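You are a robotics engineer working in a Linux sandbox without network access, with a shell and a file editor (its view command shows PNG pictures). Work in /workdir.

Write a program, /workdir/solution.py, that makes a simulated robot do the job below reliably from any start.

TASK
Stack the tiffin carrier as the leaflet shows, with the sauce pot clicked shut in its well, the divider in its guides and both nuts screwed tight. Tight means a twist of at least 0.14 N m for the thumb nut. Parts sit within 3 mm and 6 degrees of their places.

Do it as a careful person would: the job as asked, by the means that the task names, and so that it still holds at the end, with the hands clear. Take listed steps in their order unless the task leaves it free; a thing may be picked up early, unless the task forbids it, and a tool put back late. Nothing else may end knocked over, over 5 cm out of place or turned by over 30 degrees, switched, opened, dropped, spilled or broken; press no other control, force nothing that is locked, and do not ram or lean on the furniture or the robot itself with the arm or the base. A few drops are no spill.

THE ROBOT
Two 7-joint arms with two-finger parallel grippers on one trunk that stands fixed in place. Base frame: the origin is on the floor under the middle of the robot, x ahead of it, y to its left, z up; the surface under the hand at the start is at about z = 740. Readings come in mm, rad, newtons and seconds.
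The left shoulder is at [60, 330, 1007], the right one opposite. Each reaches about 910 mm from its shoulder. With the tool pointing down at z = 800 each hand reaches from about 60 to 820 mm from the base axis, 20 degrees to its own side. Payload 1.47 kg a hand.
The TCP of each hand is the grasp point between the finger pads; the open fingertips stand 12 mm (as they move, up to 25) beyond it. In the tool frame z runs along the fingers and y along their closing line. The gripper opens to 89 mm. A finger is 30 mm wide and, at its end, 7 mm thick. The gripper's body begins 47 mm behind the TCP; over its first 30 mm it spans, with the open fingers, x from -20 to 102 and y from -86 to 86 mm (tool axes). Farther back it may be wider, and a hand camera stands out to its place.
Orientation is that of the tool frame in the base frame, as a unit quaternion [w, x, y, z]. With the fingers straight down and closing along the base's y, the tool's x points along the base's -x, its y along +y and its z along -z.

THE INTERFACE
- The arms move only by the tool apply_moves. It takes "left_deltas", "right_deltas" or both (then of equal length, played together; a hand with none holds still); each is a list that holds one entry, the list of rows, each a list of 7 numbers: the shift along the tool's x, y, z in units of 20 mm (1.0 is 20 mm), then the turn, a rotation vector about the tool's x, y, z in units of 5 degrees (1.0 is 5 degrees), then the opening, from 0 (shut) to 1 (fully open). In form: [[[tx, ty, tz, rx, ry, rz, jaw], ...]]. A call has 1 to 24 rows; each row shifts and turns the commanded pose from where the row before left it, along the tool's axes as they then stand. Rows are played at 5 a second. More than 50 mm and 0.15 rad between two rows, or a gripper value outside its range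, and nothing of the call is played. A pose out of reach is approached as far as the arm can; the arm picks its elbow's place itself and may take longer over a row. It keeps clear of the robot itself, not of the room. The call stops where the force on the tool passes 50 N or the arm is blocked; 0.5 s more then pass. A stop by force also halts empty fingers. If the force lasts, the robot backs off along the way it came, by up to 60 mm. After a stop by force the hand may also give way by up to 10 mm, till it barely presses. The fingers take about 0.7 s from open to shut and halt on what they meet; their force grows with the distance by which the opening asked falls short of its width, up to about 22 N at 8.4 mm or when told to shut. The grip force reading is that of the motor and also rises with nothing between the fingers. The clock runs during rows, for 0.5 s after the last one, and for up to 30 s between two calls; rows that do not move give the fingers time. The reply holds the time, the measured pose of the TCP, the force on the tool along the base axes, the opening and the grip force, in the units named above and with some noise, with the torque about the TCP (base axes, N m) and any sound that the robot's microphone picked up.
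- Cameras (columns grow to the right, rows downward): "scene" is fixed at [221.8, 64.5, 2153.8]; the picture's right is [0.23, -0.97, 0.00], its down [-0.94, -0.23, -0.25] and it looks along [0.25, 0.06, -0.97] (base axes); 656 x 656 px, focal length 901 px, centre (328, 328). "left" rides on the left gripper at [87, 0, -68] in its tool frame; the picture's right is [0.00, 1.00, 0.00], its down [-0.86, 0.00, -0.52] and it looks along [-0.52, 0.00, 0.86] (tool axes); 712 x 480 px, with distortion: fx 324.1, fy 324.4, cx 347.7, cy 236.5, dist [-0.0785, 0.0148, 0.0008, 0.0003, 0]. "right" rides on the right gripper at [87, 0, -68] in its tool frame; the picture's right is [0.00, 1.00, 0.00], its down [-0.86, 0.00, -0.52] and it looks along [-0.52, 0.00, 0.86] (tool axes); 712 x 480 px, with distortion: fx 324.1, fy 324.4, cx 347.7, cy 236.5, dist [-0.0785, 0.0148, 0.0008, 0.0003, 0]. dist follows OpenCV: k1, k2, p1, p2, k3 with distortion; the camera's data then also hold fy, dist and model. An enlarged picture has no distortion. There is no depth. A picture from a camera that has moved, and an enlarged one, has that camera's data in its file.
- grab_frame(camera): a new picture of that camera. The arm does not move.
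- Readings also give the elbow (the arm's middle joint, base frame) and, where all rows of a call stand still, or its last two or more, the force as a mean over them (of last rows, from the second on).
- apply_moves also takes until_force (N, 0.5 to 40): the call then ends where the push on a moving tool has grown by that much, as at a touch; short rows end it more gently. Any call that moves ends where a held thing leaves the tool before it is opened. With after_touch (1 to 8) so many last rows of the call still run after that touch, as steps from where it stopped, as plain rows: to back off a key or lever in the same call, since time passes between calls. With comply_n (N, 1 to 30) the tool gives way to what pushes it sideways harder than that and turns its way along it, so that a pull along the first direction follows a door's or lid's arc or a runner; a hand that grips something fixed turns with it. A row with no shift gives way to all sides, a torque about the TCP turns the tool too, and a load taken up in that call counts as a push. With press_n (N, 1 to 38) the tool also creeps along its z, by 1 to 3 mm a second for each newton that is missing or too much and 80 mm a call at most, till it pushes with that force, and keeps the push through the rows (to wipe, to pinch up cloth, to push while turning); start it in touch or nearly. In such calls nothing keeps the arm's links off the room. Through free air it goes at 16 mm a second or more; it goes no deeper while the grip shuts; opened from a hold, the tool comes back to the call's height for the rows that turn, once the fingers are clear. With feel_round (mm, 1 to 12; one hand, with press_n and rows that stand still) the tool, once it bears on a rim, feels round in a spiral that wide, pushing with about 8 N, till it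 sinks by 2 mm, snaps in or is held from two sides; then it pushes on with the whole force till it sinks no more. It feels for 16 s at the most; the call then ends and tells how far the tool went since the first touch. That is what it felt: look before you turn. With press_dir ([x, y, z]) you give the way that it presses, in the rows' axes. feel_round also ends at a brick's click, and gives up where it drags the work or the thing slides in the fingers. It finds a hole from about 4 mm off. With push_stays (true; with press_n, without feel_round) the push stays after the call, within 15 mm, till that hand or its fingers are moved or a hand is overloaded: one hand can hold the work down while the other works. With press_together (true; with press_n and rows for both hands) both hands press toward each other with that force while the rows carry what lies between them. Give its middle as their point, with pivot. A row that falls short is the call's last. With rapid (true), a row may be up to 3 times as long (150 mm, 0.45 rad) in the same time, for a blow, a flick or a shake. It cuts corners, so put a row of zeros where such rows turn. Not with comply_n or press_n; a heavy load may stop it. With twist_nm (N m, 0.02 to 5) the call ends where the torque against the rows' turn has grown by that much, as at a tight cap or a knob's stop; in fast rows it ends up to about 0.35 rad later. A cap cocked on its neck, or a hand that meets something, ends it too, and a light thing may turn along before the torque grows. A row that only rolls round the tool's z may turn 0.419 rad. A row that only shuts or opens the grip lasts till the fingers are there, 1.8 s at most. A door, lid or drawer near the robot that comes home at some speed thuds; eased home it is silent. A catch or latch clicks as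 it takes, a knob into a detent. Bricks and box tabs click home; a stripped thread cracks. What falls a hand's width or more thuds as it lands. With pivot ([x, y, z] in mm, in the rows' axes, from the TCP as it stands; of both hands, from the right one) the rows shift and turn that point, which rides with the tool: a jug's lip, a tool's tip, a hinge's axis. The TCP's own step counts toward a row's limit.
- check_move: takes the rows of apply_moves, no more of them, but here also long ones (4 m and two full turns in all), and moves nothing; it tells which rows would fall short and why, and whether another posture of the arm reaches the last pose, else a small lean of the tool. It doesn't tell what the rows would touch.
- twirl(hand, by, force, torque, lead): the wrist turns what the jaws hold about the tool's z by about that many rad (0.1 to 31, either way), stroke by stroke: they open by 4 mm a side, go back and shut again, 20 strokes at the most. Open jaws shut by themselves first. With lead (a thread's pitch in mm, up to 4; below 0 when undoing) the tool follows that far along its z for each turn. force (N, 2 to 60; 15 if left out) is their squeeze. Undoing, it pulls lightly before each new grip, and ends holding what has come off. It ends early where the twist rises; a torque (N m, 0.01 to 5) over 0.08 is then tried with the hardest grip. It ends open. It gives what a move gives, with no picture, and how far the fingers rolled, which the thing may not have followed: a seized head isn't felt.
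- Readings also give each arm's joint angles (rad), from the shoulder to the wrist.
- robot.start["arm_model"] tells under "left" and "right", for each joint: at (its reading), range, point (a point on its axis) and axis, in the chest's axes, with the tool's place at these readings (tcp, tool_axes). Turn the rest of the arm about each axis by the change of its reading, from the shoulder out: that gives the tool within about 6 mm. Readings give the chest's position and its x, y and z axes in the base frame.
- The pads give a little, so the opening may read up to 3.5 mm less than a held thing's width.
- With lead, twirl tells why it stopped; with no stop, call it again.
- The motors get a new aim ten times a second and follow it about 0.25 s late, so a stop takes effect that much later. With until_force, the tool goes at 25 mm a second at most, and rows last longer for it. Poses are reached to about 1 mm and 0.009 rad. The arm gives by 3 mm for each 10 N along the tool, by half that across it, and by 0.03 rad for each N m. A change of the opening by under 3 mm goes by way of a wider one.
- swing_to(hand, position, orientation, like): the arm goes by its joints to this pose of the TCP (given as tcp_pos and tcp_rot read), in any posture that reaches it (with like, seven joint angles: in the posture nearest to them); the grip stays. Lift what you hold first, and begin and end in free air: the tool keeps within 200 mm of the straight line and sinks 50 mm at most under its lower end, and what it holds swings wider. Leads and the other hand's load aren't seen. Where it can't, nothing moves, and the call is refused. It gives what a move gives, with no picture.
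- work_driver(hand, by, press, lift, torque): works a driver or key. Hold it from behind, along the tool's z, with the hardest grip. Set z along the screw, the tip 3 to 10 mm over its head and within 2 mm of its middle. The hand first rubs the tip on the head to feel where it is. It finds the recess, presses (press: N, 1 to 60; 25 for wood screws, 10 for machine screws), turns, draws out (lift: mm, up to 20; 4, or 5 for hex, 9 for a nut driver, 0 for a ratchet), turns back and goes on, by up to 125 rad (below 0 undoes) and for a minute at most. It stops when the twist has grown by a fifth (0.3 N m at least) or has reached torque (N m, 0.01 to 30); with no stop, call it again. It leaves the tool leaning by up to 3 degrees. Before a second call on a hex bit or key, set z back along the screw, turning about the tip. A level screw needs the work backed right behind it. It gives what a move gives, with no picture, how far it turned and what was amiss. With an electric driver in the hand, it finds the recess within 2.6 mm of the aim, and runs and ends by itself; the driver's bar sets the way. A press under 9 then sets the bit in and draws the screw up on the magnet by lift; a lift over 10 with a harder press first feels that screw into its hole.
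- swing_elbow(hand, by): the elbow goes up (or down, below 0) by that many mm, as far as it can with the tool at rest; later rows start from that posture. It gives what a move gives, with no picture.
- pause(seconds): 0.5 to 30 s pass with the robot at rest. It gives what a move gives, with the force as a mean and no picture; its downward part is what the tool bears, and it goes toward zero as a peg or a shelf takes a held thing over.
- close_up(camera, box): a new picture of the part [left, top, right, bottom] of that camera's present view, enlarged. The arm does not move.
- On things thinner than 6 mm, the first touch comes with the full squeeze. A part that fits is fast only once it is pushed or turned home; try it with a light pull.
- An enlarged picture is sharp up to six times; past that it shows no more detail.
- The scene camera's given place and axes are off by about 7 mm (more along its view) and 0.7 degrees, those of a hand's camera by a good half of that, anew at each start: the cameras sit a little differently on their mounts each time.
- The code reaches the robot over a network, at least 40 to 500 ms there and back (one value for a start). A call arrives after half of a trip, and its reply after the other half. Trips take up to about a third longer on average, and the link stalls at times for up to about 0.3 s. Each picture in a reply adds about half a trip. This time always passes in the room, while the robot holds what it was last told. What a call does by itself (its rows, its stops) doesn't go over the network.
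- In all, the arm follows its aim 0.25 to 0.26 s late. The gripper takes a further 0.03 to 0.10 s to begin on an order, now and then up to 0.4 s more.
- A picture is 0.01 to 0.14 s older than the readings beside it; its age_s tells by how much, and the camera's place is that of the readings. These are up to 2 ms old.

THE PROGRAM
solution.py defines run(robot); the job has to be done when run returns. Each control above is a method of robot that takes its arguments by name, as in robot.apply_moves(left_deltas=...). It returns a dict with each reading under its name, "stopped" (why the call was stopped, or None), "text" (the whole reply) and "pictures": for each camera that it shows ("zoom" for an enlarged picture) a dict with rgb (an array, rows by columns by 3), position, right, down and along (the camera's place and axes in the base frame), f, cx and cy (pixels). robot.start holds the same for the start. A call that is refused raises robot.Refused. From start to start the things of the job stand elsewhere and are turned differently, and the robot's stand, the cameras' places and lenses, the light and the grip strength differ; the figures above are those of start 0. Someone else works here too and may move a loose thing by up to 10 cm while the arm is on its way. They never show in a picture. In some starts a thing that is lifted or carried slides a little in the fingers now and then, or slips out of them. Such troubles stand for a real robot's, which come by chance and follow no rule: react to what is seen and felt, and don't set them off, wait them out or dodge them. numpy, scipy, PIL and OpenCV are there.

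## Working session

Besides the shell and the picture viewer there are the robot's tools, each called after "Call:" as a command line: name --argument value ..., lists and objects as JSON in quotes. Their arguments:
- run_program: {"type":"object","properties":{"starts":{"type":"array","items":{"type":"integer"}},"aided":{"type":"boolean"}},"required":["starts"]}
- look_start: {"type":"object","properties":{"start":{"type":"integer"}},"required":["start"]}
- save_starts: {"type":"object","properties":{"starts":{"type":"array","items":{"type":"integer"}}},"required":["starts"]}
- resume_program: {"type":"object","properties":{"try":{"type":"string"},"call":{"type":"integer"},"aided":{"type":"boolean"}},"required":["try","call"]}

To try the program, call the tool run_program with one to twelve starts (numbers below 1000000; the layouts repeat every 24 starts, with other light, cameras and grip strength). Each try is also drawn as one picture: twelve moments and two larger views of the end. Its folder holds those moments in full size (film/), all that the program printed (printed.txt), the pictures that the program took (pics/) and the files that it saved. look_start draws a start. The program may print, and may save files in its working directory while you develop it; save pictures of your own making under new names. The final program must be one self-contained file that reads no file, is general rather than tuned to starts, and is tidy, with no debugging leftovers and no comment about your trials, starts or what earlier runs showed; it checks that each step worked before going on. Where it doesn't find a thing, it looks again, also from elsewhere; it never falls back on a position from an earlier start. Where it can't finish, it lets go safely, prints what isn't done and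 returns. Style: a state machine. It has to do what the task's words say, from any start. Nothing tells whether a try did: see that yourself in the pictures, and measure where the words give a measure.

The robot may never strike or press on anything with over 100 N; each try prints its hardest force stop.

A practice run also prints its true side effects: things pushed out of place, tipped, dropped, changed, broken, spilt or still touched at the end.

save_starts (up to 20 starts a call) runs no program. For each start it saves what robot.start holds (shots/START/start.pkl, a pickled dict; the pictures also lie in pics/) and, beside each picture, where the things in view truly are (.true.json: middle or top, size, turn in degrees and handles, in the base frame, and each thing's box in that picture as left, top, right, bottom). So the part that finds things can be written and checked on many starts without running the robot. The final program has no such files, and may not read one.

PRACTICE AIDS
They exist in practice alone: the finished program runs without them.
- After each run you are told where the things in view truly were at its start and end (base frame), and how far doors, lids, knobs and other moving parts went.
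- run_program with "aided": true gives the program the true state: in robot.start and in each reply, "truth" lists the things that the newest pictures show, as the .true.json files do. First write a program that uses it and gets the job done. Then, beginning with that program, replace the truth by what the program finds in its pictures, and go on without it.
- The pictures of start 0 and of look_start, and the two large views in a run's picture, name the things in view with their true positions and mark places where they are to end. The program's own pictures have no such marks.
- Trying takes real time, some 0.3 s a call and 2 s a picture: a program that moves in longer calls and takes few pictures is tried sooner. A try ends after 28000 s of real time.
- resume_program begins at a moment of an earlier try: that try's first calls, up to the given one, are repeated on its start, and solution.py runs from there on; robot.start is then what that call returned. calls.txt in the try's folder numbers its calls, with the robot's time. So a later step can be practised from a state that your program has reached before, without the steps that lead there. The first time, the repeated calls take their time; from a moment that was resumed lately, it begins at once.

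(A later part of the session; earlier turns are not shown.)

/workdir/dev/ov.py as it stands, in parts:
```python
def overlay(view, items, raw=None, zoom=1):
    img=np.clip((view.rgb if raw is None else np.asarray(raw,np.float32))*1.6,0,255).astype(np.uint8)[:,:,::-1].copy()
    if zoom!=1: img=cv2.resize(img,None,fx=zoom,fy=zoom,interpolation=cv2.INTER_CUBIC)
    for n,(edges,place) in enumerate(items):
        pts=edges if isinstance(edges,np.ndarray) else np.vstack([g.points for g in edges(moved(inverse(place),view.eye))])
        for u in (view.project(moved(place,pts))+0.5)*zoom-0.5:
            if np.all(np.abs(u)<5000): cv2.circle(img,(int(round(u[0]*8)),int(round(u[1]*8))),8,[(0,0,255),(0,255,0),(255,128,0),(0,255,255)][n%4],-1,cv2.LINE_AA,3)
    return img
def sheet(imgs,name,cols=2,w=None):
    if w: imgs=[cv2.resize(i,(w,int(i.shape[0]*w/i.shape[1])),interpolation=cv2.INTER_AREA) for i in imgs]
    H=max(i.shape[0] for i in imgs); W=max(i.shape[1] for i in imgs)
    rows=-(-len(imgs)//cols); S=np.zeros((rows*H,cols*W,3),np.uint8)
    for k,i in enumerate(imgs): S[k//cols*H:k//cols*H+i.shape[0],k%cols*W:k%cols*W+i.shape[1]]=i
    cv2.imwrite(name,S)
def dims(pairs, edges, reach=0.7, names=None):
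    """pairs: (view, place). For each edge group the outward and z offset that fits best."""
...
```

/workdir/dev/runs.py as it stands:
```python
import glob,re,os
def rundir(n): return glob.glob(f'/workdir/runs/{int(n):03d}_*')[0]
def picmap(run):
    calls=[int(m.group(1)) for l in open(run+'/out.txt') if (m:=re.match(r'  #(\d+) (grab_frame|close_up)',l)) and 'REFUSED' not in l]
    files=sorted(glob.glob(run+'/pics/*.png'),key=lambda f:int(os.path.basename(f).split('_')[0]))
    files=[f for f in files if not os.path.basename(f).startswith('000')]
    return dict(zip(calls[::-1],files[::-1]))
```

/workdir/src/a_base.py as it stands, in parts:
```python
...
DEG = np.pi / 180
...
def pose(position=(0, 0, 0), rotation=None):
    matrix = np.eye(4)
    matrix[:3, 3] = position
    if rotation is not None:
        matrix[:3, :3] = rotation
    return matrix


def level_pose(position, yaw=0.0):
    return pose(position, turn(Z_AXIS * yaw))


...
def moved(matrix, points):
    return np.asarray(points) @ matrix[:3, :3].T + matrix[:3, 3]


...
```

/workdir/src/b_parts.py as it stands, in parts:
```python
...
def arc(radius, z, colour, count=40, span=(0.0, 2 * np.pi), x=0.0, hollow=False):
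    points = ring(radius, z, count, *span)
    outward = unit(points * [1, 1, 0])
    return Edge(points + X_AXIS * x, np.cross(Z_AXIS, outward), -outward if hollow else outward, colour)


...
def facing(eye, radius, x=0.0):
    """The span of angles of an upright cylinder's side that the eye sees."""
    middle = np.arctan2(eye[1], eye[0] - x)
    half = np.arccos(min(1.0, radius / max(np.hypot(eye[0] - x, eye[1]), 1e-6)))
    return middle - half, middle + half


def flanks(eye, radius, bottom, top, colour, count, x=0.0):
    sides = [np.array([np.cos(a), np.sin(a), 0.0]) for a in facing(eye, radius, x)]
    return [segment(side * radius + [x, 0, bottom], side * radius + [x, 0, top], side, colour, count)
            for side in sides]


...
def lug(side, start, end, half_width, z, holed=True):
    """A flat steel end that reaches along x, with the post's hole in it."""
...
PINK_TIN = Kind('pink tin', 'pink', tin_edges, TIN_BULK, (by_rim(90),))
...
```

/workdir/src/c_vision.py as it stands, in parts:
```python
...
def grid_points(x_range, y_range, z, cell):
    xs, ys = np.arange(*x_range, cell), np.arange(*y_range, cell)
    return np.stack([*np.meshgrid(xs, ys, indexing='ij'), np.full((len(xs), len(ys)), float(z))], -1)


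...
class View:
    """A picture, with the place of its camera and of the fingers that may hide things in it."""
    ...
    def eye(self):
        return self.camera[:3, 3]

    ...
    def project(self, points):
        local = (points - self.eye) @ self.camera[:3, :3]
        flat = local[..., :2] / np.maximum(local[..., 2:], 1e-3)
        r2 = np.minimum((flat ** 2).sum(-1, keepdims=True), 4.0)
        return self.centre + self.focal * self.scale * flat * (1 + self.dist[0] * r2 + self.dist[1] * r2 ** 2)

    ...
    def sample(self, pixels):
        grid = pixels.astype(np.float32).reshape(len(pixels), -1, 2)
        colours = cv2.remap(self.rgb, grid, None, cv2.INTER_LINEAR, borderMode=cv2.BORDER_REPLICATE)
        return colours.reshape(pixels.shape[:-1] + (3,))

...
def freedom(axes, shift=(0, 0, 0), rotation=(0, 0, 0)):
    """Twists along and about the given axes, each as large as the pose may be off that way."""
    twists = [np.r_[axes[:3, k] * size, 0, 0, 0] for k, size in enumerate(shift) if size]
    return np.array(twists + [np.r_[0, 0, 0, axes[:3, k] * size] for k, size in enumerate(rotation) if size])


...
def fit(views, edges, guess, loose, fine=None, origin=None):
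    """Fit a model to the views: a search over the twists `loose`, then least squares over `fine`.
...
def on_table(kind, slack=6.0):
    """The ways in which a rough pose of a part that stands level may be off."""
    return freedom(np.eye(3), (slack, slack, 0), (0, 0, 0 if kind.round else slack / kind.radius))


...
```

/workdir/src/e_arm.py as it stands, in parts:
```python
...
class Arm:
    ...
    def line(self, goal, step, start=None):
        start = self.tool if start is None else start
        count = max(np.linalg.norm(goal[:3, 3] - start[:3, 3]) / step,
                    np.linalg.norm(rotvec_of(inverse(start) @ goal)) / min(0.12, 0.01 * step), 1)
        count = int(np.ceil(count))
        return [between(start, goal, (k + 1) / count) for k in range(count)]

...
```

View /workdir/dev/o.png

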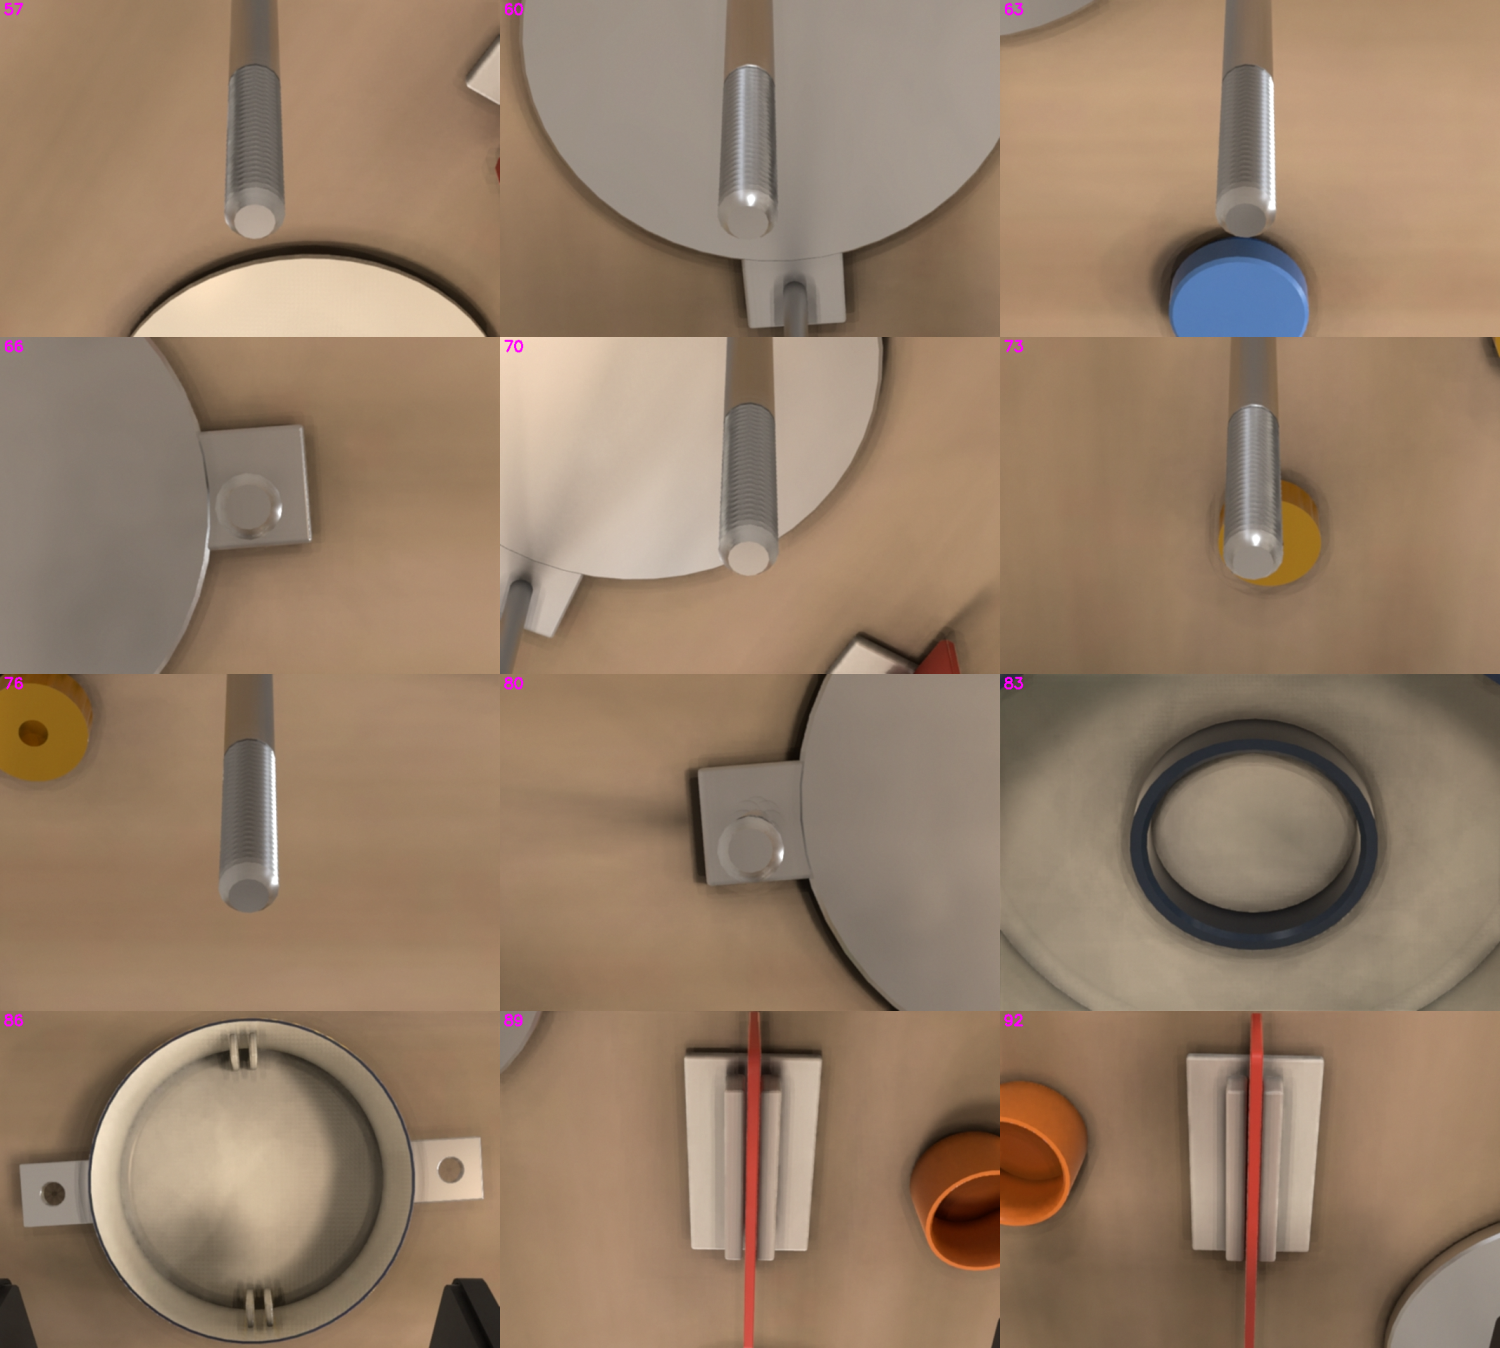

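```bash
cd /workdir; cat > dev/ld.py <<'E'
import pickle,time,sys,glob
exec(''.join(open(f).read() for f in sorted(glob.glob('/workdir/src/*.py')))+open('/workdir/dev/ov.py').read()+open('/workdir/dev/runs.py').read())
np.set_printoptions(precision=2,suppress=True,linewidth=180)
def mkview(d,rgb=None):
    shot=dict(d['shot']); 
    if rgb is not None: shot['rgb']=rgb
    v=View(shot,d['camera'],d['scale'],d['neutral']); v.tool=d['tool']; v.shot=shot; v.n=d['n']
    if 'mask' in d: v.mask=np.unpackbits(d['mask'])[:v.mask.size].reshape(v.mask.shape)
    return v
def fits(n):
    run=rundir(n); pm=picmap(run); out={}
    for d in pickle.load(open(run+'/fits.pkl','rb')):
        d['load']=lambda d=d: mkview(d,cv2.imread(pm[d['n']])[:,:,::-1]); out[d['n']]=d
    return out
E
cat > dev/m6.py <<'E'
exec(open('/workdir/dev/ld.py').read())
D=pickle.load(open('runs/009_start0/views.pkl','rb')); V=[mkview(d) for d in D]
def tip(eye): return flanks(eye,3,156,180,'any',12)+flanks(eye,3,135,148,'any',8)+[arc(2,184,'any',24),arc(3,181,'any',12,facing(eye,3.5))]
F=level_pose([605.09,174.62,740],94.2*DEG); ims=[]
for x,vs in((-69,V[:4]),(69,V[4:8])):
    P=F@pose((x,0,0)); P,ag=fit(vs,tip,P,freedom(np.eye(3),(1.5,1.5,0)),freedom(np.eye(3),(2,2,2))); print(P[:3,3],ag)
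    dims([(v,P) for v in vs],tip,0.5)
    ims+=[overlay(v,[(tip,P)],v.shot['rgb'],2)[250:800,500:930] for v in vs]
sheet(ims,'dev/o.png',4)
def well(eye): return [arc(21.8,11,'navy',40),arc(19,11,'navy',40,hollow=True)]
P=level_pose([426.94,404.39,740],80.1*DEG); dims([(V[8],P)],well)
P,ag=fit([V[9]],tin_edges,level_pose([774,336,740],93*DEG),on_table(PINK_TIN,3)); print(P[:3,3],ag)
g=grid_points((-12,12),(-58,58),38,0.08); im=V[9].sample(V[9].project(moved(P,g)))
im=np.clip(im*1.8,0,255).astype(np.uint8)[:,:,::-1].copy()
for k in range(0,24,2): cv2.line(im,(700,int(k/.08)),(720,int(k/.08)),(0,0,255))
for k in range(0,116,2): cv2.line(im,(int(k/.08),0),(int(k/.08),10+10*(k%10==8)),(0,0,255))
cv2.imwrite('dev/o2.png',im)
E
python3 dev/m6.py
```

```text
[610.48 106.27 739.78] 0.7894736842105263
0 [ -0.8  -2.9 168. ] out -0.19 dz 0.00 rms 0.32 48
1 [ -0.8  -2.9 168. ] out 0.09 dz -0.00 rms 0.33 48
2 [ -0.8  -2.9 141.5] out -0.08 dz 0.00 rms 0.46 32
3 [ -0.8  -2.9 141.5] out 0.04 dz -0.00 rms 0.40 32
4 [ -0.  -0. 184.] out 0.00 dz -0.03 rms 0.73 96
5 [ -0.8  -2.9 181. ] out 0.06 dz 0.15 rms 0.67 48
[599.72 243.62 739.8 ] 0.9967105263157895
0 [ -2.6  -1.5 168. ] out -0.13 dz 0.00 rms 0.47 48
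1 [  1.5  -2.6 168. ] out 0.05 dz 0.00 rms 0.54 48
2 [ -2.6  -1.5 141.5] out -0.08 dz 0.00 rms 0.39 32
3 [  1.5  -2.6 141.5] out 0.02 dz -0.00 rms 0.39 32
4 [ -0.  -0. 184.] out 0.00 dz -0.04 rms 0.64 96
5 [ -0.7  -2.7 181. ] out -0.01 dz 0.03 rms 0.63 48
0 [-0.  0. 11.] out 0.10 dz 0.47 rms 0.47 40
1 [-0.  0. 11.] out 0.05 dz -0.16 rms 0.66 40
[773.89 335.81 740.  ] 0.8719512195121951
```

View /workdir/dev/o.png

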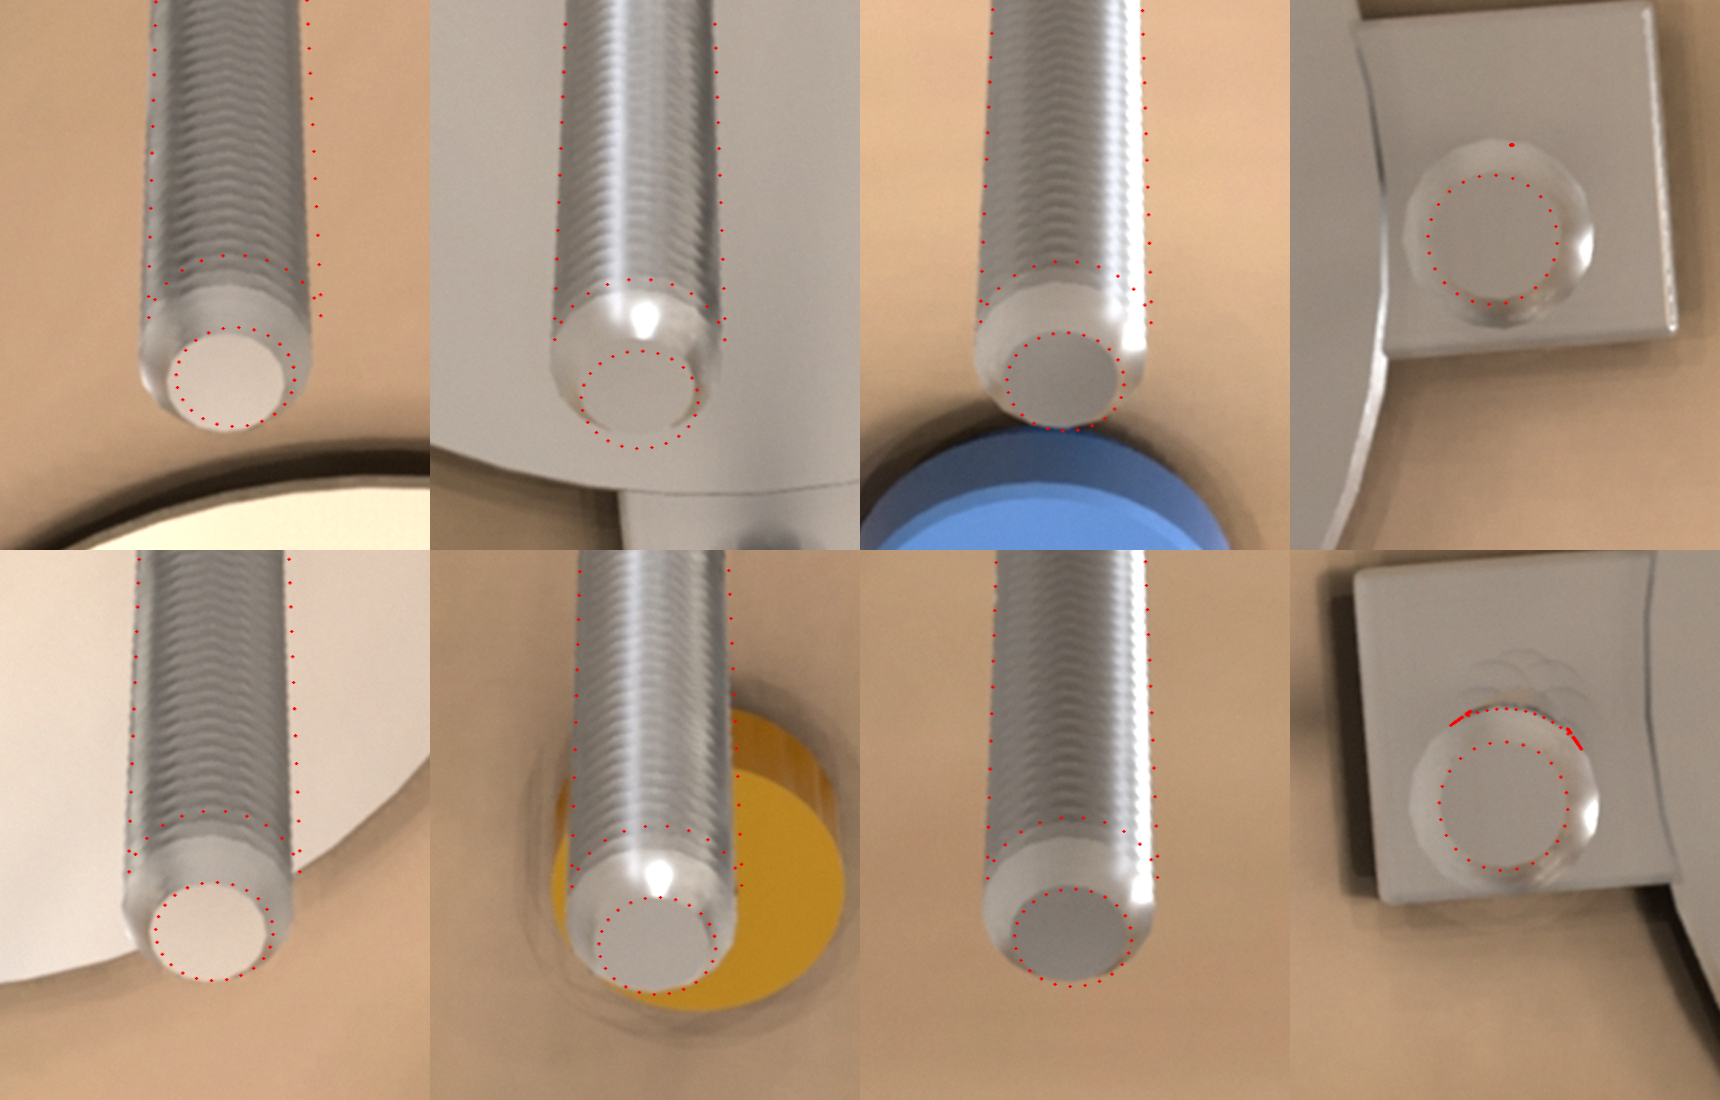

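View /workdir/dev/o2.png

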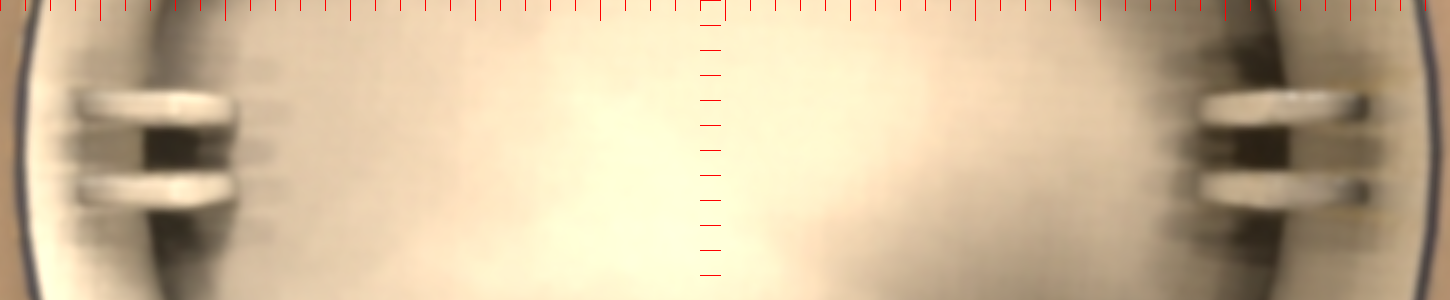

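```bash
cd /workdir; cat > dev/m7.py <<'E'
exec(open('/workdir/dev/ld.py').read())
D=pickle.load(open('runs/009_start0/views.pkl','rb')); V=[mkview(d) for d in D]
Fs=fits(7); V=[V[1],V[3],V[4],V[7],Fs[53]['load'](),Fs[93]['load']()]
F=level_pose([605.1,174.95,740],94.48*DEG)
def e(eye):
    o=[arc(60,7,'steel',60)]
    for s in(-1,1): o+=lug(s,62,81,12.5,7,False)
    return o
dims([(v,F) for v in V],e,1.0)
sheet([overlay(v,[(e,F)],v.shot['rgb']) for v in V],'dev/o.png',2)
E
python3 dev/m7.py
```

```text
0 [0. 0. 7.] out -0.16 dz -0.36 rms 0.65 195
1 [-81.   0.   7.] out 0.34 dz -0.76 rms 0.26 28
2 [-71.  -12.5   7. ] out 0.00 dz -0.58 rms 0.69 32
3 [-71.   12.5   7. ] out 0.36 dz -1.57 rms 0.30 24
4 [81.  0.  7.] out -0.34 dz 0.03 rms 0.27 32
5 [ 71.  -12.5   7. ] out 0.45 dz -1.29 rms 0.19 32
6 [71.  12.5  7. ] out 0.38 dz -0.93 rms 0.36 32
```

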